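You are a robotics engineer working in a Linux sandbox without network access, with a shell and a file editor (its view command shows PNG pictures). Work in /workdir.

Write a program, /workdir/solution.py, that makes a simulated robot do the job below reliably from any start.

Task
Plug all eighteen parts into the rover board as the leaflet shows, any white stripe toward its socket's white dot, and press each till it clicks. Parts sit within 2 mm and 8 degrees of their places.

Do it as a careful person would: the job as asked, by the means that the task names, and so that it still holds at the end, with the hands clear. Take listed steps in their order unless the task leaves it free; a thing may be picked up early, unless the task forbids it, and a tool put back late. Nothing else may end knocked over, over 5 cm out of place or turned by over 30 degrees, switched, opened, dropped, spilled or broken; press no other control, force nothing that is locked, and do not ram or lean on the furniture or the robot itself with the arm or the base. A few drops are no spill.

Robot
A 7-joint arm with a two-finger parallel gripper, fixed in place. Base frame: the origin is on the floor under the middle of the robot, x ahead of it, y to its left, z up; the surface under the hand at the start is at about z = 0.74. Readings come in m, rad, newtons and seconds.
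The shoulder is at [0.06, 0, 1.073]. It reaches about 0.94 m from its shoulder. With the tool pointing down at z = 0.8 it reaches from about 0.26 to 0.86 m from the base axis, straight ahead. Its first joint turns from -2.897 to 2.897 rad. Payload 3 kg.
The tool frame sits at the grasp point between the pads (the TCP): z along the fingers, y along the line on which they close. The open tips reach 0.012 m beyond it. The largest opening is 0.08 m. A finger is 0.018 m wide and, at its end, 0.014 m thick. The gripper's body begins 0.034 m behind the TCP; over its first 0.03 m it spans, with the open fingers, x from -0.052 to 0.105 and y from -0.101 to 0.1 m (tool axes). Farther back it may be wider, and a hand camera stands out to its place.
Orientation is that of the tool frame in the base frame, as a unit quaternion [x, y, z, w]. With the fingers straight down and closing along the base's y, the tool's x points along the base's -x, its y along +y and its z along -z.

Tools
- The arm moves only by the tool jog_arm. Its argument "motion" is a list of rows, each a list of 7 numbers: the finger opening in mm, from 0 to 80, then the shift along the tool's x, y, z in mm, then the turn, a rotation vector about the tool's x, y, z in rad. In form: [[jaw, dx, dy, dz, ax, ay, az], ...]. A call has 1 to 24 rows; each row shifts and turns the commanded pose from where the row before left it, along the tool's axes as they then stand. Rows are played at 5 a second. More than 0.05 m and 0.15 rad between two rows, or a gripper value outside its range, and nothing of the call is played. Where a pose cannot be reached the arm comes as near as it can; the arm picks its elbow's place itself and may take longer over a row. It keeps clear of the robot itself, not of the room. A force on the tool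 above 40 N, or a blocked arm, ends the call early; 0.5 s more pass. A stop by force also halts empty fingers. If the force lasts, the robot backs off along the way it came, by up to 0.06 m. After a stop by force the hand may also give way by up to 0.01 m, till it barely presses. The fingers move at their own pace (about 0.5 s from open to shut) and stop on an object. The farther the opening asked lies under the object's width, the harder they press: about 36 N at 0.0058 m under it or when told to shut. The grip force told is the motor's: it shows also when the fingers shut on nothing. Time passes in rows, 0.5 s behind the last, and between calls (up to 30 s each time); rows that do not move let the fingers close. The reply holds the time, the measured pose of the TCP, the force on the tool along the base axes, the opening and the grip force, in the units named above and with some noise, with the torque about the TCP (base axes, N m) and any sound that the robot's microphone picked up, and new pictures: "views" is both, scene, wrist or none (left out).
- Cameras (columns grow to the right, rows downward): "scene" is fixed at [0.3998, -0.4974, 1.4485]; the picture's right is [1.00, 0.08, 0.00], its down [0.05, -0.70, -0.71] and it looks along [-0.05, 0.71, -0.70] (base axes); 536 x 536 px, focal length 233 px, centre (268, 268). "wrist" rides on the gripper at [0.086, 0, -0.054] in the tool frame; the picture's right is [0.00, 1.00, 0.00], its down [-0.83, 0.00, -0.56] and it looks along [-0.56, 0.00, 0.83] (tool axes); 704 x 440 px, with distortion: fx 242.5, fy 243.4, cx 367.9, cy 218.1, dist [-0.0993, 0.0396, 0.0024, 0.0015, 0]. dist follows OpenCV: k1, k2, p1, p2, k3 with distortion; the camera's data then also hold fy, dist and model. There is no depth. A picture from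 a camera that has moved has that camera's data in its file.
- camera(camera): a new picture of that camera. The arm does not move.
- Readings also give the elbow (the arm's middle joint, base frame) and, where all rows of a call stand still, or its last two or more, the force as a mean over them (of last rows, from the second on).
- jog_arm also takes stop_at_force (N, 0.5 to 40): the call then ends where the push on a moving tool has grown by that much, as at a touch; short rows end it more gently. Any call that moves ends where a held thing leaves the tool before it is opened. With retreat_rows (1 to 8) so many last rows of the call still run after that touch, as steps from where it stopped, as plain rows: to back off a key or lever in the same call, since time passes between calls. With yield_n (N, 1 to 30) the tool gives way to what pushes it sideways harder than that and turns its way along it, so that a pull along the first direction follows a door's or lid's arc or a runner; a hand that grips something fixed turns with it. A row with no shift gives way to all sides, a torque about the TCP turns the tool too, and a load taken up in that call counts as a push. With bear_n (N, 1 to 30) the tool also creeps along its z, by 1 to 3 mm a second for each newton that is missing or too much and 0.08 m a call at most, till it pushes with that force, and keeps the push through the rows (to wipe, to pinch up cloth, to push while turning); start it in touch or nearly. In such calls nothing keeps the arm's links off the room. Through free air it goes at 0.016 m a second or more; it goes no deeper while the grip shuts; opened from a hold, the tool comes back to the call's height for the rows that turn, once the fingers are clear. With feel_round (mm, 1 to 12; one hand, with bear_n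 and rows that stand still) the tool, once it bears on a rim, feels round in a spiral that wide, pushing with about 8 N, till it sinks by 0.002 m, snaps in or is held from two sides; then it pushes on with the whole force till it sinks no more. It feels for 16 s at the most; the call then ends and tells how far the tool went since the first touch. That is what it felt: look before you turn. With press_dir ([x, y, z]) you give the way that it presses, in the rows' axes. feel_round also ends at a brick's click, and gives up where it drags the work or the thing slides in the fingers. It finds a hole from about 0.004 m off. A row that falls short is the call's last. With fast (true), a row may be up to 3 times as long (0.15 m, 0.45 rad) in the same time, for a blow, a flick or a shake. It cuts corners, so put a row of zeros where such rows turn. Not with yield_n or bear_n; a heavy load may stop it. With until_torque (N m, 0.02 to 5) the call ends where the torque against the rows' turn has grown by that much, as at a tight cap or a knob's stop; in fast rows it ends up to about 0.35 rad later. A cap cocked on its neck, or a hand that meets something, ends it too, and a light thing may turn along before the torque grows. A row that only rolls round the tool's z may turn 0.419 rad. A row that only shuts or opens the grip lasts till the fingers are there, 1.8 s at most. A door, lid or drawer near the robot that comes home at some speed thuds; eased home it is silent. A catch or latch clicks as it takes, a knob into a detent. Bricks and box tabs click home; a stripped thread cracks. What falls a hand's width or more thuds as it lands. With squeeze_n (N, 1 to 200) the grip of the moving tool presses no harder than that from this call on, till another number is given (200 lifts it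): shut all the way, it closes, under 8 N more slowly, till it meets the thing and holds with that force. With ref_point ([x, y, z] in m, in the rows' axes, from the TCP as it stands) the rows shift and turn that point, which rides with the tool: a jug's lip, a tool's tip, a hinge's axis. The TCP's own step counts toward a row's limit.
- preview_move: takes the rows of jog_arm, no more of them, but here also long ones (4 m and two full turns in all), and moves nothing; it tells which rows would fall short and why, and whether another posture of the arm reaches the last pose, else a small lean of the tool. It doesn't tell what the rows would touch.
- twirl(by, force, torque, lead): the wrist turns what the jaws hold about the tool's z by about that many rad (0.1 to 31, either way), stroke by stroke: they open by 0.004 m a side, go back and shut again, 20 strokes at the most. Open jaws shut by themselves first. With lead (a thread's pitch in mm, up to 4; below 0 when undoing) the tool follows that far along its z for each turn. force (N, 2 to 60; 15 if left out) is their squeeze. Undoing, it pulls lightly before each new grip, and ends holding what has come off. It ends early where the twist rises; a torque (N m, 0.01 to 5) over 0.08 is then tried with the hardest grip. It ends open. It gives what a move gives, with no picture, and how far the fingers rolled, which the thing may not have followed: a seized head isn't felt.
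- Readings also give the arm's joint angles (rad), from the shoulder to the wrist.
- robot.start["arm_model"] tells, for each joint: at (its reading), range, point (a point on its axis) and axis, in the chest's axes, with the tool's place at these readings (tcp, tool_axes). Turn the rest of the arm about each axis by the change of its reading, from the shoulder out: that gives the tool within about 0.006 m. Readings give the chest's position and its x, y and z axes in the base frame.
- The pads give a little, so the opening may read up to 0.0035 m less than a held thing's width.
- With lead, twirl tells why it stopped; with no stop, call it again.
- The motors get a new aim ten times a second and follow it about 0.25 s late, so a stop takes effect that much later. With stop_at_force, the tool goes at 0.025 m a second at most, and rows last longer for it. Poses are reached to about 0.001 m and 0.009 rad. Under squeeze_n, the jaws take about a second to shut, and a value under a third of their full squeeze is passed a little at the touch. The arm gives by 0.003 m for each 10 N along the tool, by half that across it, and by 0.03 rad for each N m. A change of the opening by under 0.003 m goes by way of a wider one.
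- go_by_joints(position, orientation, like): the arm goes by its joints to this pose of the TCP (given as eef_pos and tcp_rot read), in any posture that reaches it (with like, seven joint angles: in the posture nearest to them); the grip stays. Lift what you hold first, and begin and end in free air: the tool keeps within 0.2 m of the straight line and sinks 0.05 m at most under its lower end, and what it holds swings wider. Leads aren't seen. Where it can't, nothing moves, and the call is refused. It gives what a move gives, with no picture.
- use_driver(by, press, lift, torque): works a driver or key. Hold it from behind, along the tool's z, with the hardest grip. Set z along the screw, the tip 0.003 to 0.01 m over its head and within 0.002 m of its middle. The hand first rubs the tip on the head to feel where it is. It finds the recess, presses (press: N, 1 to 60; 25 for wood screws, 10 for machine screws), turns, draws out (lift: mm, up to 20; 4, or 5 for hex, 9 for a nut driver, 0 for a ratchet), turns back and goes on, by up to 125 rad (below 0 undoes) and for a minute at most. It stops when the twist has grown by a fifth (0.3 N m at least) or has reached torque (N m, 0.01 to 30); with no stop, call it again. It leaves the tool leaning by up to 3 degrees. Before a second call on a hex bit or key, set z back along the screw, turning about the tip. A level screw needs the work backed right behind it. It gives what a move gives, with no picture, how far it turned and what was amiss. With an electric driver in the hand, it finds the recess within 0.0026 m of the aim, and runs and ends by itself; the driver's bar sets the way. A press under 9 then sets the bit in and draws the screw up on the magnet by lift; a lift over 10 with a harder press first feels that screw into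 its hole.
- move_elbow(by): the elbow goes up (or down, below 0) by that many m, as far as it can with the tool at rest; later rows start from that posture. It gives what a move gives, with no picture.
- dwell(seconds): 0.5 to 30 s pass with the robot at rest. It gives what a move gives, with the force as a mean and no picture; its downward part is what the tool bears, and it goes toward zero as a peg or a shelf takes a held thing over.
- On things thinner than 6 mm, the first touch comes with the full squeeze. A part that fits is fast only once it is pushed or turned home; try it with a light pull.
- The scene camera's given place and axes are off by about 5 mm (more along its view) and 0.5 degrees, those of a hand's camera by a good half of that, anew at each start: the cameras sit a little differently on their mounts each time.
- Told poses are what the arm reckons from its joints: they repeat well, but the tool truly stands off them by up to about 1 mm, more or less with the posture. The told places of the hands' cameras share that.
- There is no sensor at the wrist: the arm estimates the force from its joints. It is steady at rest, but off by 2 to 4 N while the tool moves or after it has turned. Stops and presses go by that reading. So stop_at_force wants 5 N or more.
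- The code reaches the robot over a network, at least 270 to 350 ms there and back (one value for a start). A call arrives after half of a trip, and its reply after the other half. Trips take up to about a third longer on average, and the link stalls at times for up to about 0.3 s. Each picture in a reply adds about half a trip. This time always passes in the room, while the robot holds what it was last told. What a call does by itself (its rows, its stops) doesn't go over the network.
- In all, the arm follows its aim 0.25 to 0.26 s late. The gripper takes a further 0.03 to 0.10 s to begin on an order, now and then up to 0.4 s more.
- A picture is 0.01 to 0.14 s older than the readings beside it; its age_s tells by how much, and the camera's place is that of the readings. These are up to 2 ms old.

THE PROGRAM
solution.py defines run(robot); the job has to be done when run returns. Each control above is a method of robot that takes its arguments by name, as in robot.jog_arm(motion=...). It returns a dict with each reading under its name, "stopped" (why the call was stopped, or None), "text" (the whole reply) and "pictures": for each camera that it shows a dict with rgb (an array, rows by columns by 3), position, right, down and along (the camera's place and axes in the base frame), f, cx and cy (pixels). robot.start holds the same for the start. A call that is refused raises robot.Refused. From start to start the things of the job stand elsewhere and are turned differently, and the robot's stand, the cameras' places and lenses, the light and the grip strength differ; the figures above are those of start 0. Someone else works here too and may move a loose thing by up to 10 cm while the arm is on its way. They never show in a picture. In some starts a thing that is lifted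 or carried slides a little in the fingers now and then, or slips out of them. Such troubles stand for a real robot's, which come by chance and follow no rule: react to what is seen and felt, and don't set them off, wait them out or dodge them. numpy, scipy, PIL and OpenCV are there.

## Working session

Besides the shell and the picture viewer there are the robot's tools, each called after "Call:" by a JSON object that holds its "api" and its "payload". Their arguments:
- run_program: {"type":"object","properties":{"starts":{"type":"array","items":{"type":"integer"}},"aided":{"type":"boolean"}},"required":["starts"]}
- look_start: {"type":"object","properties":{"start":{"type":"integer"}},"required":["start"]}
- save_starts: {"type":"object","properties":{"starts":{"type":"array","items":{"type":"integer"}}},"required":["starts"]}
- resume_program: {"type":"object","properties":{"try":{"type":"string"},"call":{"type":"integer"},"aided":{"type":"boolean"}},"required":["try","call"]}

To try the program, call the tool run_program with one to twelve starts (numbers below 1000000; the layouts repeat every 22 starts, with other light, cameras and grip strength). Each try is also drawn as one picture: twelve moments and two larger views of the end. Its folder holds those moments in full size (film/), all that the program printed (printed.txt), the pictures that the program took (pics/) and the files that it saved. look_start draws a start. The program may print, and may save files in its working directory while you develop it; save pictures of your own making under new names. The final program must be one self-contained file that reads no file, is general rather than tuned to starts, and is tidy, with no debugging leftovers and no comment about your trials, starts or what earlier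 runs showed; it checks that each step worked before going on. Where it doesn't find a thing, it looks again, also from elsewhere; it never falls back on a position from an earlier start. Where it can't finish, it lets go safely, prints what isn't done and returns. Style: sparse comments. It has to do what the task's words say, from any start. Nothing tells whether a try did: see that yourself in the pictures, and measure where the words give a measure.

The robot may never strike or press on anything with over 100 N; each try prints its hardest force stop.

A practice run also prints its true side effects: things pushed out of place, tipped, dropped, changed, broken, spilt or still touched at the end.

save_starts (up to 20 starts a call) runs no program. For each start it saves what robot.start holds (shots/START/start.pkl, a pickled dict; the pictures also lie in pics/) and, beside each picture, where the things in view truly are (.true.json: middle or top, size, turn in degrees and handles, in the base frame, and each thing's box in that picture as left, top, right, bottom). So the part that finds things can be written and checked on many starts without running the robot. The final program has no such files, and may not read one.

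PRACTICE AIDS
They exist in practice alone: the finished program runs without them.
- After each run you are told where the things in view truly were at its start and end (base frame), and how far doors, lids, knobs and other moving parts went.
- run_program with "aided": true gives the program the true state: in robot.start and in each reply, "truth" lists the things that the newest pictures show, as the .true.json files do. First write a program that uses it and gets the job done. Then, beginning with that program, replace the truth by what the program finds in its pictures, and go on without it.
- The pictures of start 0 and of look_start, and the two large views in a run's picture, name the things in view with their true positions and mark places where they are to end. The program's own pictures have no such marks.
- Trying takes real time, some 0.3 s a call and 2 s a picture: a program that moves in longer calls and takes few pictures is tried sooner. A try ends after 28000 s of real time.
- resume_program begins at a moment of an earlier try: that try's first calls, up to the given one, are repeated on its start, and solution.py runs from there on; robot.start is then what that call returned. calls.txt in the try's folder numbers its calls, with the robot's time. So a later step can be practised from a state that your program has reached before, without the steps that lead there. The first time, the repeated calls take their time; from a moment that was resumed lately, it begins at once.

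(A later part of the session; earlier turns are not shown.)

Call:
{"api": "run_program", "payload": {"starts": [20,21,40,72,32,56,39,29,22,36], "aided": false}}

```text
start 20: the program ran to its end; ended at 2709 s after 1064 calls; force stops 0; side effects: none; picture: runs/028_start20/film.png
truly, at the start (base frame, m): controller module middle [0.412, 0.244, 0.749], turned -75.0 degrees; gyro module middle [0.582, 0.302, 0.748], turned 107.0 degrees; radio module middle [0.277, 0.406, 0.748], turned -70.0 degrees; regulator module middle [0.587, 0.447, 0.751], turned 48.0 degrees; buzzer module middle [0.398, 0.552, 0.748], turned -62.0 degrees; motor driver module middle [0.304, 0.721, 0.748], turned 50.0 degrees; motor driver module middle [0.226, 0.668, 0.758], turned -155.0 degrees; motor driver module middle [0.29, 0.679, 0.758], turned -129.0 degrees; motor driver module middle [0.594, 0.502, 0.751], turned -36.0 degrees; relay middle [0.341, 0.347, 0.751], turned 125.0 degrees; relay middle [0.103, 0.818, 0.751], turned -11.0 degrees; terminal plug middle [0.174, 0.802, 0.75], turned 41.0 degrees; terminal plug middle [0.488, 0.368, 0.757], turned -120.0 degrees; terminal plug middle [0.25, 0.452, 0.751], turned -174.0 degrees; terminal plug middle [0.263, 0.612, 0.757], turned -171.0 degrees; brown fuse middle [0.382, 0.578, 0.75], turned -46.0 degrees
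truly, at the end (base frame, m): controller module middle [0.378, 0.681, 0.772], turned -58.0 degrees; gyro module middle [0.408, 0.632, 0.772], turned -57.0 degrees; radio module middle [0.435, 0.59, 0.776], turned -57.0 degrees; regulator module middle [0.461, 0.549, 0.774], turned -58.0 degrees; buzzer module middle [0.482, 0.516, 0.773], turned 122.0 degrees; motor driver module middle [0.479, 0.613, 0.774], turned -58.0 degrees; motor driver module middle [0.457, 0.649, 0.775], turned -58.0 degrees; motor driver module middle [0.434, 0.685, 0.775], turned -58.0 degrees; motor driver module middle [0.412, 0.72, 0.775], turned -58.0 degrees; relay middle [0.503, 0.576, 0.775], turned -58.0 degrees; relay middle [0.524, 0.542, 0.775], turned -58.0 degrees; terminal plug middle [0.5, 0.677, 0.774], turned -58.0 degrees; terminal plug middle [0.455, 0.747, 0.773], turned -57.0 degrees; terminal plug middle [0.522, 0.64, 0.774], turned -58.0 degrees; terminal plug middle [0.478, 0.712, 0.774], turned -57.0 degrees; brown fuse middle [0.555, 0.609, 0.773], turned 122.0 degrees
 -0.6 -0.1  0.   0.2  0. ] w 45.1 
[916 2340s r2312]  press True 6.9/0 6.0/-1 5.0/2 4.7/4 4.4/6 3.6/8 3.2/10 3.0/10 2.9/11 2.5/13 0.3/9* -0.5/9 -0.5/5 -0.5/2 xy [ 0.6 -0.8]
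[918 2343s r2315]  seated MCU True 1 [-0.1  0.2 -0.1 -0.4 -0.9  2.1] 
[918 2343s r2315] ==== GYRO
[922 2362s r2328]  inspect [339. -79.   8.] gyro [339. -79.   9.] tilt 1 fit 0.88  3
[923 2362s r2330]  plan PLUG c0.4 axx slant 0 pick 1 goal 0 lv1 hold 0.59 -> [-32. -50.  32.] tilt 0 
[933 2388s r2341]  picked w 20.0/20.5
[935 2396s r2348]  hold fit [-0.   0.8  0.  -0.2  0.1  0.2] w 20.0 
[955 2427s r2366]  press True 7.6/0 6.6/2 5.4/3 5.0/5 4.9/7 4.1/7 4.1/7 3.4/7 3.0/10 1.5/9 0.8/9* 0.3/8 -0.2/9 -0.2/3 -0.2/3 -0.5/3 -0.5/1 xy [ 0.1 -0.5]
[957 2431s r2368]  seated GYRO False 1 [-0.4  0.6  0.2  1.7 -0.2 -0.1] 
[961 2449s r2377] ==== RADIO
[965 2467s r2388]  inspect [  88. -282.    8.] radio [  88. -282.    9.] tilt 154 fit 0.63  2
[966 2467s r2400]  plan move c6.7 axy slant 125 pick 29c goal 35 lv1 hold 0.84 -> [-139. -203.   22.] tilt 90 
[976 2499s r2412]  picked w 16.3/16.3
[978 2507s r2419]  hold fit [-0.3 -1.1 -0.1 -0.2  0.  -0.1] w 16.3 
[986 2520s r2428]  let go 29.5/1 28.9/-1 29.0/-0 28.1/1 28.1/7
[991 2537s r2446]  inspect [-139. -203.   22.] radio [-139. -182.   19.] tilt 3 fit 0.51  3
[992 2537s r2453]  plan PLUG c0.0 axy slant 0 pick 3c goal 0 lv1 hold 0.57 -> [ 17. -50.  35.] tilt 0 
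[1001 2567s r2464]  picked w 15.9/16.3
[1002 2571s r2468]  hold fit [ 0.   0.5 -0.  -0.  -0.   0.2] w 15.9 
[1021 2601s r2486]  press True 7.3/0 6.3/1 5.5/2 4.7/5 4.3/7 4.2/8 3.4/10 3.4/10 2.9/11 3.1/10 2.2/12 0.8/10* 0.0/9 0.0/4 0.0/3 0.0/1 xy [-0.4  0.2]
[1023 2605s r2488]  seated RADIO True 1 [-0.1  0.5  0.5  0.4 -0.3 -0.5] 
[1023 2605s r2488] ==== 5 V
[1027 2621s r2498]  inspect [219.   3.  10.] regulator [219.   3.  11.] tilt 1 fit 0.70  2
[1028 2621s r2499]  plan PLUG c0.2 axy slant 0 pick 1 goal 0 lv1 hold 0.56 -> [ 65. -50.  34.] tilt 0 
[1036 2639s r2508]  picked w 17.0/17.2
[1037 2644s r2512]  hold fit [ 0.5  0.1  0.1  0.  -0.   0. ] w 17.0 
[1054 2670s r2530]  press True 7.1/0 6.5/3 5.0/6 4.7/7 4.8/7 3.7/9 3.6/10 3.1/11 2.8/12 2.6/12 0.6/9* -0.5/9 -0.6/3 -0.6/2 xy [-0.2 -0. ]
[1056 2674s r2533]  seated 5 V True 1 [ 0.5  0.2  0.4 -0.2 -0.4 -0.2] 
[1063 2706s r2560] end rss 282 cpu 474
final MOTOR 1  | MOTOR 2  | MOTOR 3  | MOTOR 4  | 7.5 A  | 10 A  | 15 A  | DRIVE 1  | DRIVE 2  | DRIVE 3  | DRIVE 4  | K1  | K2  | MCU  | GYRO  | RADIO  | 5 V  | BUZZER 
all eighteen parts are plugged in

start 21: the program ran to its end; ended at 1839 s after 790 calls; force stops 0; side effects: none; picture: runs/028_start21/film.png
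truly, at the start (base frame, m): controller module middle [0.242, 0.292, 0.749], turned -55.0 degrees; gyro module middle [0.45, 0.33, 0.748], turned -58.0 degrees; radio module middle [0.284, 0.534, 0.758], turned 17.0 degrees; regulator module middle [0.297, 0.217, 0.751], turned -17.0 degrees; buzzer module middle [0.015, 0.654, 0.749], turned 52.0 degrees; motor driver module middle [0.179, 0.734, 0.751], turned 134.0 degrees; motor driver module middle [0.054, 0.737, 0.751], turned 69.0 degrees; motor driver module middle [0.194, 0.669, 0.748], turned -55.0 degrees; motor driver module middle [0.441, 0.38, 0.751], turned -85.0 degrees; relay middle [0.141, 0.64, 0.759], turned -90.0 degrees; relay middle [0.274, 0.382, 0.758], turned -149.0 degrees; terminal plug middle [0.178, 0.43, 0.75], turned -102.0 degrees; terminal plug middle [0.255, 0.578, 0.751], turned 74.0 degrees; terminal plug middle [0.039, 0.605, 0.746], turned -52.0 degrees; terminal plug middle [0.12, 0.606, 0.757], turned -172.0 degrees; brown fuse middle [0.113, 0.812, 0.75], turned 27.0 degrees
truly, at the end (base frame, m): controller module middle [0.271, 0.646, 0.772], turned -58.0 degrees; gyro module middle [0.302, 0.597, 0.772], turned -58.0 degrees; radio module middle [0.329, 0.555, 0.776], turned -58.0 degrees; regulator module middle [0.354, 0.515, 0.774], turned -58.0 degrees; buzzer module middle [0.376, 0.481, 0.772], turned 122.0 degrees; motor driver module middle [0.328, 0.649, 0.775], turned -58.0 degrees; motor driver module middle [0.351, 0.614, 0.775], turned -58.0 degrees; motor driver module middle [0.373, 0.578, 0.776], turned -58.0 degrees; motor driver module middle [0.306, 0.685, 0.775], turned -57.0 degrees; relay middle [0.418, 0.507, 0.775], turned -58.0 degrees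; relay middle [0.397, 0.541, 0.775], turned -58.0 degrees; terminal plug middle [0.394, 0.641, 0.774], turned -58.0 degrees; terminal plug middle [0.349, 0.712, 0.773], turned -58.0 degrees; terminal plug middle [0.416, 0.605, 0.773], turned -57.0 degrees; terminal plug middle [0.371, 0.677, 0.774], turned -57.0 degrees; brown fuse middle [0.448, 0.574, 0.773], turned -58.0 degrees
1]  picked w 18.1/18.6
[633 1469s r1697]  hold fit [-0.1  0.2 -0.1 -0.   0.   0. ] w 18.1 
[651 1496s r1711]  press True 8.1/0 6.7/1 5.7/3 4.9/4 4.5/6 4.2/7 3.2/8 3.1/9 3.1/9 2.6/11 2.5/11 0.3/8* -0.6/8 -0.6/5 -0.6/2 xy [-0.3 -0.6]
[653 1500s r1714]  seated MCU True 1 [ 1.1  0.6  0.9  0.4 -0.8 -0.1] 
[653 1500s r1714] ==== GYRO
[657 1517s r1749]  inspect [272. -67.   8.] gyro [272. -67.   8.] tilt 86 fit 0.72  3
[658 1517s r1771]  plan move c3.2 axx slant 55 pick 31c goal 55 lv1 hold 0.56 -> [317. -59.   8.] tilt 0 
[666 1547s r1780]  picked w 20.4/20.5
[668 1557s r1788]  hold fit [ 0.1  0.4 -1.3  0.  -7.3  0.1] w 20.4 
[676 1569s r1794]  let go 20.3/0 20.4/-0 19.2/0 18.7/2 18.7/7
[682 1591s r1818]  inspect [316. -58.   8.] gyro [317. -59.   8.] tilt 0 fit 0.88  3
[683 1591s r1822]  plan PLUG c0.0 axy slant 0 pick 0 goal 0 lv1 hold 0.58 -> [-32. -50.  32.] tilt 0 
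[691 1613s r1830]  picked w 16.0/16.6
[692 1618s r1836]  hold fit [ 0.2  0.5  0.1  0.1  0.  -0. ] w 16.0 
[708 1642s r1851]  press True 7.3/0 6.6/1 5.7/3 5.5/4 5.2/5 4.3/9 3.6/9 3.2/10 3.1/11 1.2/9* 0.6/9 0.6/4 0.6/0 xy [ 0.2 -0.4]
[710 1645s r1854]  seated GYRO True 1 [ 1.   0.6  1.8  0.2 -1.1 -0.1] 
[710 1645s r1854] ==== RADIO
[713 1657s r1870]  inspect [  11. -100.   17.] radio [ 11. -99.  17.] tilt 33 fit 0.53  2
[714 1657s r1879]  plan PLUG c1.7 axy slant 25 pick 11c goal 25 lv0 hold 0.56 -> [ 17. -50.  35.] tilt 0 
[723 1685s r1887]  picked w 16.4/16.3
[725 1692s r1893]  hold fit [-0.4  0.4 -0.2 -0.1 -0.2 -0. ] w 16.4 
[740 1714s r1905]  press True 7.7/0 6.4/1 5.2/2 4.7/4 4.3/6 3.5/7 3.3/8 3.0/9 2.6/10 2.2/11 -0.0/9* -0.1/2 xy [-0.6 -0.5]
[742 1717s r1908]  seated RADIO False 1 [-1.2  0.5 -2.2  0.5  1.2 -0.2] 
[746 1733s r1916] ==== 5 V
[749 1745s r1928]  inspect [ 286. -257.   10.] regulator [ 286. -257.   11.] tilt 1 fit 0.55  1
[750 1745s r1930]  plan PLUG c0.6 axy slant 15 pick 15c goal 15c lv1 hold 0.58 -> [ 65. -50.  34.] tilt 0 
[759 1767s r1937]  picked w 17.2/17.2
[760 1771s r1941]  hold fit [0.4 0.7 0.2 0.1 0.1 0. ] w 17.2 
[780 1800s r1954]  press True 7.4/0 6.4/1 5.1/3 4.8/4 4.6/7 4.4/8 3.9/10 3.9/11 2.6/11 1.2/9 0.1/9* -0.2/9 -0.4/8 -0.7/10 -0.7/5 -0.7/3 -0.7/0 xy [ 0.9 -0. ]
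[782 1804s r1956]  seated 5 V True 1 [0.3 0.5 0.1 0.4 1.3 1.1] 
[789 1837s r1979] end rss 266 cpu 302
final MOTOR 1  | MOTOR 2  | MOTOR 3  | MOTOR 4  | 7.5 A  | 10 A  | 15 A  | DRIVE 1  | DRIVE 2  | DRIVE 3  | DRIVE 4  | K1  | K2  | MCU  | GYRO  | RADIO  | 5 V  | BUZZER 
all eighteen parts are plugged in

start 40: the program ran to its end; ended at 1918 s after 792 calls; force stops 0; side effects: none; picture: runs/028_start40/film.png
truly, at the start (base frame, m): controller module middle [0.272, 0.629, 0.756], turned 157.0 degrees; gyro module middle [0.513, 0.289, 0.757], turned 42.0 degrees; radio module middle [0.437, 0.266, 0.759], turned 89.0 degrees; regulator module middle [0.642, 0.262, 0.751], turned -122.0 degrees; buzzer module middle [0.364, 0.307, 0.749], turned -28.0 degrees; motor driver module middle [0.462, 0.489, 0.748], turned -47.0 degrees; motor driver module middle [0.462, 0.767, 0.751], turned 127.0 degrees; motor driver module middle [0.181, 0.721, 0.751], turned 15.0 degrees; motor driver module middle [0.681, 0.367, 0.751], turned -94.0 degrees; relay middle [0.254, 0.514, 0.751], turned -23.0 degrees; relay middle [0.361, 0.83, 0.751], turned -163.0 degrees; terminal plug middle [0.298, 0.453, 0.75], turned -70.0 degrees; terminal plug middle [0.341, 0.371, 0.75], turned -16.0 degrees; terminal plug middle [0.226, 0.743, 0.75], turned -170.0 degrees; terminal plug middle [0.649, 0.406, 0.75], turned 98.0 degrees; brown fuse middle [0.383, 0.668, 0.75], turned 154.0 degrees
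truly, at the end (base frame, m): controller module middle [0.448, 0.611, 0.773], turned -58.0 degrees; gyro module middle [0.479, 0.561, 0.772], turned -57.0 degrees; radio module middle [0.506, 0.519, 0.777], turned -58.0 degrees; regulator module middle [0.531, 0.479, 0.775], turned -58.0 degrees; buzzer module middle [0.553, 0.445, 0.773], turned -58.0 degrees; motor driver module middle [0.55, 0.543, 0.776], turned -58.0 degrees; motor driver module middle [0.505, 0.614, 0.775], turned -58.0 degrees; motor driver module middle [0.527, 0.579, 0.775], turned -58.0 degrees; motor driver module middle [0.483, 0.649, 0.775], turned -58.0 degrees; relay middle [0.574, 0.506, 0.775], turned -58.0 degrees; relay middle [0.595, 0.472, 0.775], turned -58.0 degrees; terminal plug middle [0.571, 0.605, 0.774], turned -58.0 degrees; terminal plug middle [0.593, 0.57, 0.774], turned -58.0 degrees; terminal plug middle [0.548, 0.641, 0.773], turned -58.0 degrees; terminal plug middle [0.526, 0.676, 0.773], turned -57.0 degrees; brown fuse middle [0.625, 0.538, 0.773], turned -57.0 degrees
34 1496s r1749]  seated BUZZER True 1 [ 0.2  0.1 -0.7  0.3  4.4 -0.1] 
[634 1496s r1749] ==== MCU
[638 1513s r1783]  inspect [-200. -189.   16.] controller [-199. -189.   16.] tilt 1 fit 0.73  5
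[641 1534s r1872]  inspect [-121.  -66.   23.] NOTHING 4
[642 1534s r1880]  plan PLUG c0.1 axy slant 0 pick 1 goal 0 lv1 hold 0.55 -> [-91. -50.  32.] tilt 0 
[652 1582s r1890]  picked w 18.0/18.6
[654 1589s r1899]  hold fit [-0.1  1.2 -0.2  0.1 -0.2  0.1] w 18.0 
[672 1618s r1915]  press True 7.7/0 6.5/1 5.4/3 5.0/5 4.9/6 3.8/8 3.6/9 3.3/10 3.2/10 2.8/10 2.6/10 0.1/8* 0.1/3 0.1/3 0.1/1 xy [-0.3  0.1]
[674 1622s r1917]  seated MCU True 1 [ 0.7 -0.3  0.9 -0.2 -0.4  0.2] 
[674 1622s r1917] ==== GYRO
[678 1638s r1933]  inspect [ 216. -165.   16.] gyro [ 216. -166.   16.] tilt 12 fit 0.84  3
[679 1638s r1938]  plan PLUG c0.4 axx slant 0 pick 12 goal 0 lv1 hold 0.59 -> [-32. -50.  32.] tilt 0 
[690 1671s r1948]  picked w 19.8/20.5
[692 1681s r1954]  hold fit [ 0.5  0.3  0.2 -0.1 -0.2  0.1] w 19.8 
[709 1707s r1967]  press True 7.3/0 7.2/1 5.4/2 5.3/3 4.5/5 3.5/6 3.0/7 2.4/10 0.8/8* 0.6/8 0.6/8 -0.5/8 -0.5/5 -0.5/1 xy [ 0.8 -0.5]
[711 1711s r1969]  seated GYRO False 1 [ 0.1  1.1  0.6  2.  -0.9  0. ] 
[715 1728s r1976] ==== RADIO
[719 1746s r1986]  inspect [ 195. -243.   19.] radio [ 195. -243.   19.] tilt 0 fit 0.53  2
[720 1746s r1987]  plan PLUG c0.4 axx slant 0 pick 0 goal 0 lv1 hold 1.00 -> [ 17. -50.  35.] tilt 0 
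[730 1771s r1999]  picked w 28.8/29.1
[732 1780s r2005]  hold fit [-1.1  0.2 -0.5 -0.1  0.2  0.1] w 28.8 
[749 1807s r2018]  press True 7.9/0 6.8/1 5.8/2 5.4/3 4.9/6 3.9/7 3.6/8 3.1/9 3.0/10 1.0/9* 0.9/9 0.9/5 0.9/4 0.9/2 xy [ 0.1 -0.1]
[751 1810s r2020]  seated RADIO True 1 [ 0.5  0.2  1.2  1.3  0.2 -0.1] 
[751 1810s r2020] ==== 5 V
[755 1829s r2029]  inspect [307. -71.  10.] regulator [308. -71.  11.] tilt 0 fit 0.73  1
[756 1829s r2030]  plan PLUG c0.0 axy slant 0 pick 0 goal 0 lv1 hold 0.56 -> [ 65. -50.  34.] tilt 0 
[765 1851s r2037]  picked w 16.8/17.2
[766 1854s r2040]  hold fit [-0.5  0.9 -0.3  0.   0.   0.1] w 16.8 
[782 1879s r2051]  press True 7.3/0 6.2/1 5.8/2 5.4/4 4.5/7 4.3/8 3.7/8 3.5/9 3.4/10 3.2/11 0.7/9* 0.6/3 0.6/1 xy [ 0.2 -0.1]
[784 1883s r2053]  seated 5 V True 1 [ 0.9  0.3  1.2 -0.2 -0.2  0.4] 
[791 1916s r2072] end rss 269 cpu 320
final MOTOR 1  | MOTOR 2  | MOTOR 3  | MOTOR 4  | 7.5 A  | 10 A  | 15 A  | DRIVE 1  | DRIVE 2  | DRIVE 3  | DRIVE 4  | K1  | K2  | MCU  | GYRO  | RADIO  | 5 V  | BUZZER 
all eighteen parts are plugged in

start 72: the program ran to its end; ended at 2521 s after 1060 calls; force stops 0; side effects: none; picture: runs/028_start72/film.png
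truly, at the start (base frame, m): controller module middle [0.204, 0.715, 0.756], turned 103.0 degrees; gyro module middle [0.206, 0.6, 0.755], turned -134.0 degrees; radio module middle [0.175, 0.492, 0.752], turned -121.0 degrees; regulator module middle [0.398, 0.263, 0.749], turned 178.0 degrees; buzzer module middle [0.257, 0.76, 0.749], turned -134.0 degrees; motor driver module middle [0.302, 0.6, 0.748], turned 114.0 degrees; motor driver module middle [0.086, 0.74, 0.751], turned 141.0 degrees; motor driver module middle [0.419, 0.424, 0.751], turned -56.0 degrees; motor driver module middle [0.569, 0.417, 0.751], turned -164.0 degrees; relay middle [0.239, 0.417, 0.751], turned 155.0 degrees; relay middle [0.184, 0.795, 0.751], turned 82.0 degrees; terminal plug middle [0.315, 0.817, 0.75], turned -16.0 degrees; terminal plug middle [0.328, 0.271, 0.75], turned -17.0 degrees; terminal plug middle [0.158, 0.572, 0.757], turned -36.0 degrees; terminal plug middle [0.207, 0.547, 0.753], turned -134.0 degrees; red fuse middle [0.474, 0.302, 0.749], turned 136.0 degrees
truly, at the end (base frame, m): controller module middle [0.342, 0.646, 0.773], turned -58.0 degrees; gyro module middle [0.373, 0.596, 0.772], turned -58.0 degrees; radio module middle [0.399, 0.555, 0.776], turned -58.0 degrees; regulator module middle [0.425, 0.515, 0.775], turned -58.0 degrees; buzzer module middle [0.446, 0.481, 0.773], turned 122.0 degrees; motor driver module middle [0.444, 0.578, 0.774], turned -58.0 degrees; motor driver module middle [0.399, 0.65, 0.775], turned -58.0 degrees; motor driver module middle [0.377, 0.685, 0.775], turned -58.0 degrees; motor driver module middle [0.421, 0.614, 0.775], turned -58.0 degrees; relay middle [0.467, 0.541, 0.775], turned -58.0 degrees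; relay middle [0.489, 0.507, 0.775], turned -58.0 degrees; terminal plug middle [0.442, 0.677, 0.774], turned -58.0 degrees; terminal plug middle [0.419, 0.712, 0.773], turned -58.0 degrees; terminal plug middle [0.465, 0.641, 0.774], turned -58.0 degrees; terminal plug middle [0.487, 0.605, 0.774], turned -58.0 degrees; brown fuse middle [0.518, 0.574, 0.774], turned -57.0 degrees
2172]  hold fit [-1.4 -0.7 -0.5  0.8  1.4 -0.5] w 45.1 
[917 2176s r2188]  press True 7.7/0 6.3/1 5.4/1 4.9/4 4.6/6 4.4/8 4.3/9 4.2/10 3.8/13 3.4/12 3.1/14 0.3/10* 0.2/4 0.2/-0 xy [-0.3  1. ]
[919 2180s r2191]  seated MCU False 1 [ 0.  -0.   2.4 -9.7 -3.4  3. ] 
[922 2194s r2200] ==== GYRO
[925 2206s r2212]  inspect [-124. -190.   15.] gyro [-123. -190.   15.] tilt 0 fit 0.80  3
[926 2206s r2217]  plan PLUG c0.0 axy slant 0 pick 0 goal 0 lv1 hold 0.58 -> [-32. -50.  32.] tilt 0 
[935 2230s r2226]  picked w 15.9/16.6
[936 2235s r2230]  hold fit [-1.4 -0.1 -0.6  0.2 -0.  -0. ] w 15.9 
[957 2266s r2249]  press True 7.5/0 6.5/1 5.6/3 5.1/4 4.5/7 3.6/8 3.3/9 3.2/9 2.8/9 2.8/10 1.0/10 0.5/9* -0.0/10 -0.3/10 -0.5/11 -0.5/6 -0.5/3 -0.5/1 xy [-0.  -0.1]
[959 2270s r2252]  seated GYRO True 1 [ 1.6  0.1  1.1  2.4  1.2 -0. ] 
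[959 2270s r2252] ==== RADIO
[963 2286s r2263]  inspect [ -49. -273.   12.] radio [ -48. -273.   12.] tilt 1 fit 0.54  2
[964 2286s r2266]  plan PLUG c0.0 axy slant 0 pick 1 goal 0 lv1 hold 0.57 -> [ 17. -50.  35.] tilt 0 
[974 2312s r2275]  picked w 15.9/16.3
[975 2315s r2280]  hold fit [-0.8 -0.1 -0.3 -0.  -0.  -0. ] w 15.9 
[992 2342s r2297]  press True 7.1/0 6.8/1 5.7/4 5.2/6 4.6/8 4.2/9 4.2/9 3.3/11 3.2/11 1.4/10* 1.3/8 0.2/9 0.2/5 0.2/1 xy [ 0.3 -0.4]
[994 2346s r2300]  seated RADIO True 1 [ 0.1  0.5  0.1 -0.7  0.7 -0.6] 
[994 2346s r2300] ==== 5 V
[998 2363s r2315]  inspect [ 263. -207.    8.] regulator [ 263. -206.    8.] tilt 82 fit 0.57  1
[999 2363s r2322]  plan move c3.3 axx slant 55 pick 27c goal 55 lv1 hold 0.69 -> [ 230. -170.   18.] tilt 0 
[1008 2393s r2332]  picked w 22.2/22.5
[1010 2404s r2341]  hold fit [ 0.2 -0.  -0.1 -0.1  0.   0.1] w 22.2 
[1019 2418s r2349]  let go 25.5/0 25.7/-0 24.7/0 24.7/3 24.6/10
[1025 2438s r2363]  inspect [ 230. -170.   17.] regulator [ 229. -170.   17.] tilt 0 fit 0.65  1
[1026 2438s r2366]  plan PLUG c0.0 axy slant 0 pick 0 goal 0 lv1 hold 0.56 -> [ 65. -50.  34.] tilt 0 
[1035 2459s r2376]  picked w 16.8/17.2
[1036 2463s r2380]  hold fit [-0.7  0.2 -0.3  0.   0.1  0.1] w 16.8 
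[1050 2485s r2394]  press True 7.5/0 6.6/0 5.7/3 5.1/4 4.6/6 4.4/8 4.3/9 3.4/10 3.1/10 0.9/8* 0.7/2 xy [0.1 0.1]
[1052 2488s r2397]  seated 5 V True 1 [ 1.2  0.4  1.9 -0.3  1.1  0.3] 
[1059 2518s r2417] end rss 289 cpu 376
final MOTOR 1  | MOTOR 2  | MOTOR 3  | MOTOR 4  | 7.5 A  | 10 A  | 15 A  | DRIVE 1  | DRIVE 2  | DRIVE 3  | DRIVE 4  | K1  | K2  | MCU  | GYRO  | RADIO  | 5 V  | BUZZER 
all eighteen parts are plugged in

start 32: the program ran to its end; ended at 1842 s after 814 calls; force stops 0; side effects: none; picture: runs/028_start32/film.png
truly, at the start (base frame, m): controller module middle [0.215, 0.395, 0.749], turned -62.0 degrees; gyro module middle [0.192, 0.786, 0.747], turned -53.0 degrees; radio module middle [0.167, 0.533, 0.759], turned 18.0 degrees; regulator module middle [0.17, 0.477, 0.751], turned -161.0 degrees; buzzer module middle [0.254, 0.678, 0.749], turned -134.0 degrees; motor driver module middle [0.227, 0.788, 0.751], turned 1.0 degrees; motor driver module middle [0.583, 0.39, 0.751], turned -2.0 degrees; motor driver module middle [0.315, 0.258, 0.751], turned -1.0 degrees; motor driver module middle [0.327, 0.303, 0.758], turned 121.0 degrees; relay middle [0.028, 0.748, 0.751], turned -136.0 degrees; relay middle [0.262, 0.477, 0.758], turned -104.0 degrees; terminal plug middle [0.283, 0.828, 0.75], turned 19.0 degrees; terminal plug middle [0.275, 0.524, 0.757], turned 164.0 degrees; terminal plug middle [0.066, 0.783, 0.75], turned -81.0 degrees; terminal plug middle [0.49, 0.486, 0.75], turned 44.0 degrees; red fuse middle [0.281, 0.438, 0.757], turned -166.0 degrees
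truly, at the end (base frame, m): controller module middle [0.307, 0.681, 0.773], turned -58.0 degrees; gyro module middle [0.338, 0.632, 0.773], turned -58.0 degrees; radio module middle [0.364, 0.59, 0.776], turned -58.0 degrees; regulator module middle [0.39, 0.55, 0.775], turned -58.0 degrees; buzzer module middle [0.411, 0.516, 0.773], turned -58.0 degrees; motor driver module middle [0.341, 0.72, 0.775], turned -58.0 degrees; motor driver module middle [0.364, 0.684, 0.774], turned -58.0 degrees; motor driver module middle [0.409, 0.614, 0.775], turned -58.0 degrees; motor driver module middle [0.386, 0.649, 0.775], turned -58.0 degrees; relay middle [0.453, 0.543, 0.775], turned -58.0 degrees; relay middle [0.432, 0.577, 0.775], turned -58.0 degrees; terminal plug middle [0.407, 0.712, 0.774], turned -58.0 degrees; terminal plug middle [0.429, 0.676, 0.774], turned -58.0 degrees; terminal plug middle [0.452, 0.641, 0.774], turned -58.0 degrees; terminal plug middle [0.385, 0.747, 0.773], turned -58.0 degrees; brown fuse middle [0.484, 0.609, 0.773], turned -58.0 degrees
v0 hold 0.37 -> [ 188. -137.   17.] tilt 90 
[669 1496s r1755]  picked w 16.0/16.6
[671 1507s r1764]  hold fit [-0.5 -0.8 -0.2 -0.1 -0.  -0. ] w 16.0 
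[679 1519s r1769]  let go 24.3/0 23.4/1 23.4/-0 22.3/1 22.2/7
[685 1538s r1805]  inspect [ 188. -137.   17.] gyro [ 189. -137.   17.] tilt 83 fit 0.74  3
[686 1538s r1825]  plan move c3.0 axy slant 35 pick 48 goal 35c lv1 hold 0.66 -> [179. -74.   8.] tilt 0 
[697 1572s r1837]  picked w 16.4/16.6
[698 1578s r1843]  hold fit [ 0.4  0.3  0.2  0.1  0.  -0. ] w 16.4 
[705 1589s r1848]  let go 21.3/0 19.9/1 18.5/1 18.5/2 18.4/5
[711 1610s r1879]  inspect [179. -74.   9.] gyro [178. -74.   9.] tilt 1 fit 0.84  3
[712 1610s r1882]  plan PLUG c0.0 axy slant 0 pick 1 goal 0 lv1 hold 0.58 -> [-32. -50.  32.] tilt 0 
[721 1636s r1890]  picked w 16.0/16.6
[722 1639s r1894]  hold fit [-0.1  0.6 -0.1  0.   0.1  0. ] w 16.0 
[738 1662s r1908]  press True 7.2/0 6.7/0 5.6/2 4.9/5 4.8/6 3.9/9 3.9/9 3.3/10 3.3/10 3.1/10 0.8/8* 0.7/5 0.7/0 xy [-0.  -0.2]
[740 1666s r1910]  seated GYRO True 1 [1.2 0.3 1.8 0.2 0.2 0. ] 
[740 1666s r1911] ==== RADIO
[744 1682s r1926]  inspect [ -40. -247.   20.] radio [ -40. -247.   19.] tilt 0 fit 0.56  2
[745 1682s r1933]  plan PLUG c0.0 axy slant 0 pick 0 goal 0 lv1 hold 0.57 -> [ 17. -50.  35.] tilt 0 
[754 1707s r1940]  picked w 16.0/16.3
[755 1711s r1945]  hold fit [0.2 0.4 0.1 0.  0.2 0. ] w 16.0 
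[771 1735s r1957]  press True 7.8/0 6.6/1 5.2/2 4.8/4 4.5/5 3.3/6 3.2/7 2.5/9 0.4/7* 0.4/7 -0.6/8 -0.6/4 -0.6/2 xy [-0.1 -0.3]
[773 1738s r1960]  seated RADIO True 1 [ 0.7  0.2 -0.3 -2.1  0.7  0.2] 
[773 1738s r1960] ==== 5 V
[777 1754s r1971]  inspect [  10. -274.   11.] regulator [  10. -274.   11.] tilt 1 fit 0.67  1
[778 1754s r1974]  plan PLUG c0.0 axy slant 0 pick 1 goal 0 lv1 hold 0.56 -> [ 65. -50.  34.] tilt 0 
[787 1778s r1981]  picked w 16.8/17.2
[788 1783s r1985]  hold fit [-0.6  0.6 -0.3  0.   0.  -0.1] w 16.8 
[804 1806s r1995]  press True 7.7/0 6.2/3 5.5/4 5.4/5 5.0/7 4.7/9 4.3/10 3.7/11 3.3/11 1.2/10* 1.1/10 1.0/3 1.0/2 xy [ 0.6 -0.3]
[806 1809s r1997]  seated 5 V True 1 [ 0.6  0.6  1.7  0.1  0.1 -0.4] 
[812 1832s r2012]  seated 7.5 A True 3 [ 0.4  0.9 -0.7  6.1  0.5  0.3] 
[812 1832s r2012]  seated 15 A True 3 [ 0.2  0.   0.3  6.5 -0.4 -1.4] 
[813 1840s r2021] end rss 285 cpu 304
final MOTOR 1  | MOTOR 2  | MOTOR 3  | MOTOR 4  | 7.5 A  | 10 A  | 15 A  | DRIVE 1  | DRIVE 2  | DRIVE 3  | DRIVE 4  | K1  | K2  | MCU  | GYRO  | RADIO  | 5 V  | BUZZER 
all eighteen parts are plugged in

start 56: the program ran to its end; ended at 1975 s after 834 calls; force stops 0; side effects: none; picture: runs/028_start56/film.png
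truly, at the start (base frame, m): controller module middle [0.238, 0.463, 0.749], turned -80.0 degrees; gyro module middle [0.633, 0.146, 0.748], turned -56.0 degrees; radio module middle [0.468, 0.297, 0.759], turned -153.0 degrees; regulator module middle [0.629, 0.224, 0.751], turned -10.0 degrees; buzzer module middle [0.363, 0.608, 0.749], turned -136.0 degrees; motor driver module middle [0.44, 0.666, 0.751], turned -131.0 degrees; motor driver module middle [0.361, 0.344, 0.758], turned 18.0 degrees; motor driver module middle [0.46, 0.414, 0.748], turned 88.0 degrees; motor driver module middle [0.308, 0.489, 0.758], turned 64.0 degrees; relay middle [0.669, 0.319, 0.751], turned 44.0 degrees; terminal plug middle [0.362, 0.537, 0.757], turned 84.0 degrees; terminal plug middle [0.705, 0.297, 0.75], turned -74.0 degrees; terminal plug middle [0.386, 0.679, 0.75], turned -149.0 degrees; terminal plug middle [0.497, 0.15, 0.746], turned 12.0 degrees; brown fuse middle [0.303, 0.378, 0.75], turned -81.0 degrees; red fuse middle [0.387, 0.427, 0.757], turned -114.0 degrees
truly, at the end (base frame, m): controller module middle [0.448, 0.54, 0.772], turned -58.0 degrees; gyro module middle [0.479, 0.49, 0.773], turned -58.0 degrees; radio module middle [0.505, 0.449, 0.775], turned -58.0 degrees; regulator module middle [0.531, 0.408, 0.775], turned -58.0 degrees; buzzer module middle [0.553, 0.374, 0.773], turned 122.0 degrees; motor driver module middle [0.482, 0.579, 0.775], turned -58.0 degrees; motor driver module middle [0.528, 0.507, 0.775], turned -58.0 degrees; motor driver module middle [0.55, 0.472, 0.775], turned -58.0 degrees; motor driver module middle [0.505, 0.543, 0.775], turned -58.0 degrees; relay middle [0.595, 0.401, 0.775], turned -58.0 degrees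; relay middle [0.573, 0.435, 0.775], turned -58.0 degrees; terminal plug middle [0.57, 0.535, 0.774], turned -58.0 degrees; terminal plug middle [0.526, 0.606, 0.774], turned -58.0 degrees; terminal plug middle [0.548, 0.571, 0.773], turned -58.0 degrees; terminal plug middle [0.593, 0.499, 0.773], turned -58.0 degrees; brown fuse middle [0.625, 0.467, 0.773], turned 122.0 degrees
1 5.5/2 4.6/4 4.4/6 4.2/8 3.4/9 2.9/8 2.9/9 2.3/10 2.2/11 0.3/10* -0.3/11 -0.3/5 -0.3/3 -0.3/0 xy [-0.5 -0.8]
[698 1658s r1816]  seated BUZZER True 1 [ 0.5  0.3  0.  -0.3 -2.8  0.7] 
[698 1658s r1816] ==== MCU
[702 1676s r1841]  inspect [-138. -268.    9.] controller [-138. -268.    9.] tilt 2 fit 0.76  4
[703 1676s r1850]  plan PLUG c0.0 axy slant 0 pick 2 goal 0 lv1 hold 0.55 -> [-91. -50.  32.] tilt 0 
[711 1703s r1858]  picked w 17.9/18.6
[712 1706s r1864]  hold fit [-0.3  0.7 -0.2 -0.1  0.1  0.1] w 17.9 
[729 1733s r1880]  press True 8.0/0 7.2/0 6.0/3 5.1/4 4.6/6 4.6/6 3.3/9 2.8/10 2.8/10 0.8/10* 0.7/9 -0.4/9 -0.4/3 -0.4/2 xy [-0.1 -0.4]
[731 1736s r1883]  seated MCU True 1 [ 0.6  0.   0.4 -0.5 -0.2  0.1] 
[731 1736s r1883] ==== GYRO
[735 1754s r1903]  inspect [ 341. -103.    8.] gyro [ 341. -103.    8.] tilt 0 fit 0.85  3
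[736 1754s r1906]  plan PLUG c0.0 axy slant 0 pick 0 goal 0 lv1 hold 0.58 -> [-32. -50.  32.] tilt 0 
[744 1775s r1912]  picked w 15.9/16.6
[745 1779s r1917]  hold fit [ 0.3  0.8  0.1 -0.1 -0.2  0. ] w 15.9 
[761 1804s r1930]  press True 7.3/0 5.7/1 5.1/3 5.0/4 4.2/6 3.7/7 3.3/8 2.8/9 2.8/10 0.8/9* 0.7/9 0.7/5 0.7/2 xy [-0.2 -0.2]
[763 1807s r1933]  seated GYRO True 1 [ 0.8  0.2  2.  -0.6 -0.1 -0. ] 
[763 1807s r1933] ==== RADIO
[767 1823s r1946]  inspect [ 126. -162.   19.] radio [ 125. -162.   19.] tilt 1 fit 0.58  2
[768 1823s r1950]  plan PLUG c0.0 axy slant 0 pick 1 goal 0 lv1 hold 0.57 -> [ 17. -50.  35.] tilt 0 
[779 1851s r1960]  picked w 15.9/16.3
[780 1856s r1965]  hold fit [-1.6  0.5 -0.7 -0.   0.  -0.2] w 15.9 
[792 1875s r1976]  press True 8.0/0 7.6/2 6.8/3 6.6/4 5.5/6 3.4/4* 3.4/4 2.3/6 2.3/2 xy [ 0.1 -0.3]
[794 1879s r1979]  seated RADIO True 1 [-0.   0.2 -0.2 -0.7  0.2 -0.4] 
[794 1879s r1979] ==== 5 V
[798 1895s r1989]  inspect [272. -65.  10.] regulator [272. -65.  10.] tilt 1 fit 0.74  1
[799 1895s r1991]  plan PLUG c0.0 axy slant 0 pick 1 goal 0 lv1 hold 0.56 -> [ 65. -50.  34.] tilt 0 
[807 1912s r1997]  picked w 16.8/17.2
[808 1915s r2000]  hold fit [0.5 0.5 0.2 0.1 0.1 0. ] w 16.8 
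[824 1939s r2014]  press True 7.6/0 5.8/1 5.2/3 4.5/4 4.2/7 3.5/8 3.0/9 3.0/10 2.4/11 0.4/9* 0.0/9 0.0/4 0.0/0 xy [0.2 0. ]
[826 1944s r2017]  seated 5 V True 1 [ 0.2  0.3  0.9 -0.4 -2.4  0.2] 
[833 1973s r2036] end rss 277 cpu 319
final MOTOR 1  | MOTOR 2  | MOTOR 3  | MOTOR 4  | 7.5 A  | 10 A  | 15 A  | DRIVE 1  | DRIVE 2  | DRIVE 3  | DRIVE 4  | K1  | K2  | MCU  | GYRO  | RADIO  | 5 V  | BUZZER 
all eighteen parts are plugged in

start 39: the program ran to its end; ended at 1852 s after 810 calls; force stops 0; side effects: none; picture: runs/028_start39/film.png
truly, at the start (base frame, m): controller module middle [0.256, 0.544, 0.756], turned -42.0 degrees; gyro module middle [0.149, 0.717, 0.755], turned -70.0 degrees; radio module middle [0.374, 0.216, 0.752], turned -100.0 degrees; regulator module middle [0.449, 0.283, 0.751], turned -137.0 degrees; buzzer module middle [0.304, 0.585, 0.749], turned 78.0 degrees; motor driver module middle [0.27, 0.816, 0.751], turned 125.0 degrees; motor driver module middle [0.136, 0.542, 0.748], turned -63.0 degrees; motor driver module middle [0.539, 0.452, 0.751], turned 96.0 degrees; motor driver module middle [0.479, 0.316, 0.751], turned 163.0 degrees; relay middle [0.074, 0.71, 0.751], turned 40.0 degrees; relay middle [0.267, 0.745, 0.751], turned 96.0 degrees; terminal plug middle [0.344, 0.547, 0.751], turned 18.0 degrees; terminal plug middle [0.523, 0.372, 0.75], turned 67.0 degrees; terminal plug middle [0.11, 0.565, 0.746], turned 115.0 degrees; terminal plug middle [0.317, 0.296, 0.75], turned -66.0 degrees; brown fuse middle [0.113, 0.642, 0.757], turned 160.0 degrees
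truly, at the end (base frame, m): controller module middle [0.342, 0.646, 0.772], turned -58.0 degrees; gyro module middle [0.373, 0.596, 0.772], turned -58.0 degrees; radio module middle [0.399, 0.555, 0.777], turned -58.0 degrees; regulator module middle [0.425, 0.515, 0.774], turned -58.0 degrees; buzzer module middle [0.447, 0.48, 0.773], turned -58.0 degrees; motor driver module middle [0.399, 0.649, 0.775], turned -58.0 degrees; motor driver module middle [0.444, 0.578, 0.774], turned -58.0 degrees; motor driver module middle [0.377, 0.684, 0.775], turned -58.0 degrees; motor driver module middle [0.421, 0.614, 0.775], turned -58.0 degrees; relay middle [0.489, 0.507, 0.775], turned -58.0 degrees; relay middle [0.467, 0.541, 0.775], turned -58.0 degrees; terminal plug middle [0.465, 0.641, 0.773], turned -58.0 degrees; terminal plug middle [0.42, 0.712, 0.773], turned -58.0 degrees; terminal plug middle [0.487, 0.606, 0.774], turned -58.0 degrees; terminal plug middle [0.442, 0.677, 0.774], turned -58.0 degrees; brown fuse middle [0.519, 0.574, 0.773], turned 123.0 degrees
.6/8 0.5/5 0.5/-0 xy [-1.  -0.5]
[665 1523s r1728]  seated BUZZER True 1 [ 0.3  0.4  0.3  1.7  1.  -0.6] 
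[665 1523s r1728] ==== MCU
[669 1541s r1746]  inspect [ -51. -177.   16.] controller [ -51. -177.   16.] tilt 1 fit 0.75  4
[670 1541s r1757]  plan PLUG c0.0 axy slant 0 pick 1 goal 0 lv1 hold 0.55 -> [-91. -50.  32.] tilt 0 
[679 1567s r1766]  picked w 18.1/18.6
[680 1569s r1773]  hold fit [-0.1 -0.2 -0.1  0.  -0.   0.1] w 18.1 
[698 1597s r1788]  press True 7.9/0 6.2/2 5.3/4 5.2/4 4.7/7 4.3/8 4.1/9 3.6/10 3.3/10 1.6/10 1.1/9* 1.0/8 -0.0/7 -0.0/4 -0.0/2 xy [-0.1 -0. ]
[700 1600s r1791]  seated MCU True 1 [ 0.5  0.   0.3 -0.3 -0.9 -0.4] 
[700 1600s r1791] ==== GYRO
[703 1613s r1827]  inspect [-254. -176.   15.] gyro [-254. -176.   16.] tilt 1 fit 0.81  3
[704 1613s r1839]  plan PLUG c0.0 axy slant 0 pick 1 goal 0 lv1 hold 0.58 -> [-32. -50.  32.] tilt 0 
[713 1643s r1848]  picked w 16.3/16.6
[714 1647s r1852]  hold fit [ 0.1 -0.3  0.1  0.   0.2 -0. ] w 16.3 
[732 1674s r1870]  press True 7.8/0 6.8/1 5.7/4 5.2/5 4.8/8 4.8/7 3.9/8 3.7/9 3.2/10 3.1/11 3.1/10 2.8/12 -0.0/11* -0.1/4 -0.1/2 xy [-0.2 -0.2]
[734 1677s r1873]  seated GYRO True 1 [ 1.   0.3  1.2 -0.3 -2.3 -0.1] 
[734 1677s r1873] ==== RADIO
[738 1694s r1888]  inspect [ 290. -252.   12.] radio [ 291. -252.   12.] tilt 1 fit 0.65  2
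[739 1694s r1891]  plan PLUG c0.0 axy slant 0 pick 1 goal 0 lv1 hold 0.57 -> [ 17. -50.  35.] tilt 0 
[748 1714s r1899]  picked w 16.3/16.3
[749 1718s r1904]  hold fit [ 0.  -0.2 -0.  -0.   0.   0.1] w 16.3 
[765 1743s r1919]  press True 7.6/0 6.5/0 5.5/2 5.3/3 4.7/5 4.2/6 3.4/7 3.1/9 1.4/7* 1.3/6 1.0/6 0.9/4 0.9/2 xy [-0.2 -0.2]
[767 1747s r1921]  seated RADIO True 1 [-0.8  0.3  0.6 -0.6 -0.3  0.3] 
[767 1747s r1921] ==== 5 V
[771 1762s r1932]  inspect [ 273. -153.   11.] regulator [ 273. -153.   11.] tilt 1 fit 0.73  1
[772 1762s r1935]  plan PLUG c0.0 axy slant 0 pick 1 goal 0 lv1 hold 0.56 -> [ 65. -50.  34.] tilt 0 
[781 1784s r1942]  picked w 17.0/17.2
[782 1788s r1946]  hold fit [ 0.6  0.   0.2  0.  -0.  -0. ] w 17.0 
[800 1815s r1958]  press True 7.6/0 6.9/1 5.6/4 5.2/6 4.7/8 4.6/8 4.4/10 4.3/10 3.2/11 2.9/12 1.0/10* 0.9/10 0.1/9 0.1/3 0.1/1 xy [0.  0.2]
[802 1819s r1960]  seated 5 V True 1 [ 1.   0.6  1.2  0.  -1.8  0.5] 
[809 1849s r1982] end rss 286 cpu 288
final MOTOR 1  | MOTOR 2  | MOTOR 3  | MOTOR 4  | 7.5 A  | 10 A  | 15 A  | DRIVE 1  | DRIVE 2  | DRIVE 3  | DRIVE 4  | K1  | K2  | MCU  | GYRO  | RADIO  | 5 V  | BUZZER 
all eighteen parts are plugged in

start 29: the program ran to its end; ended at 2357 s after 952 calls; force stops 1, the hardest at 40 N; side effects: none; picture: runs/028_start29/film.png
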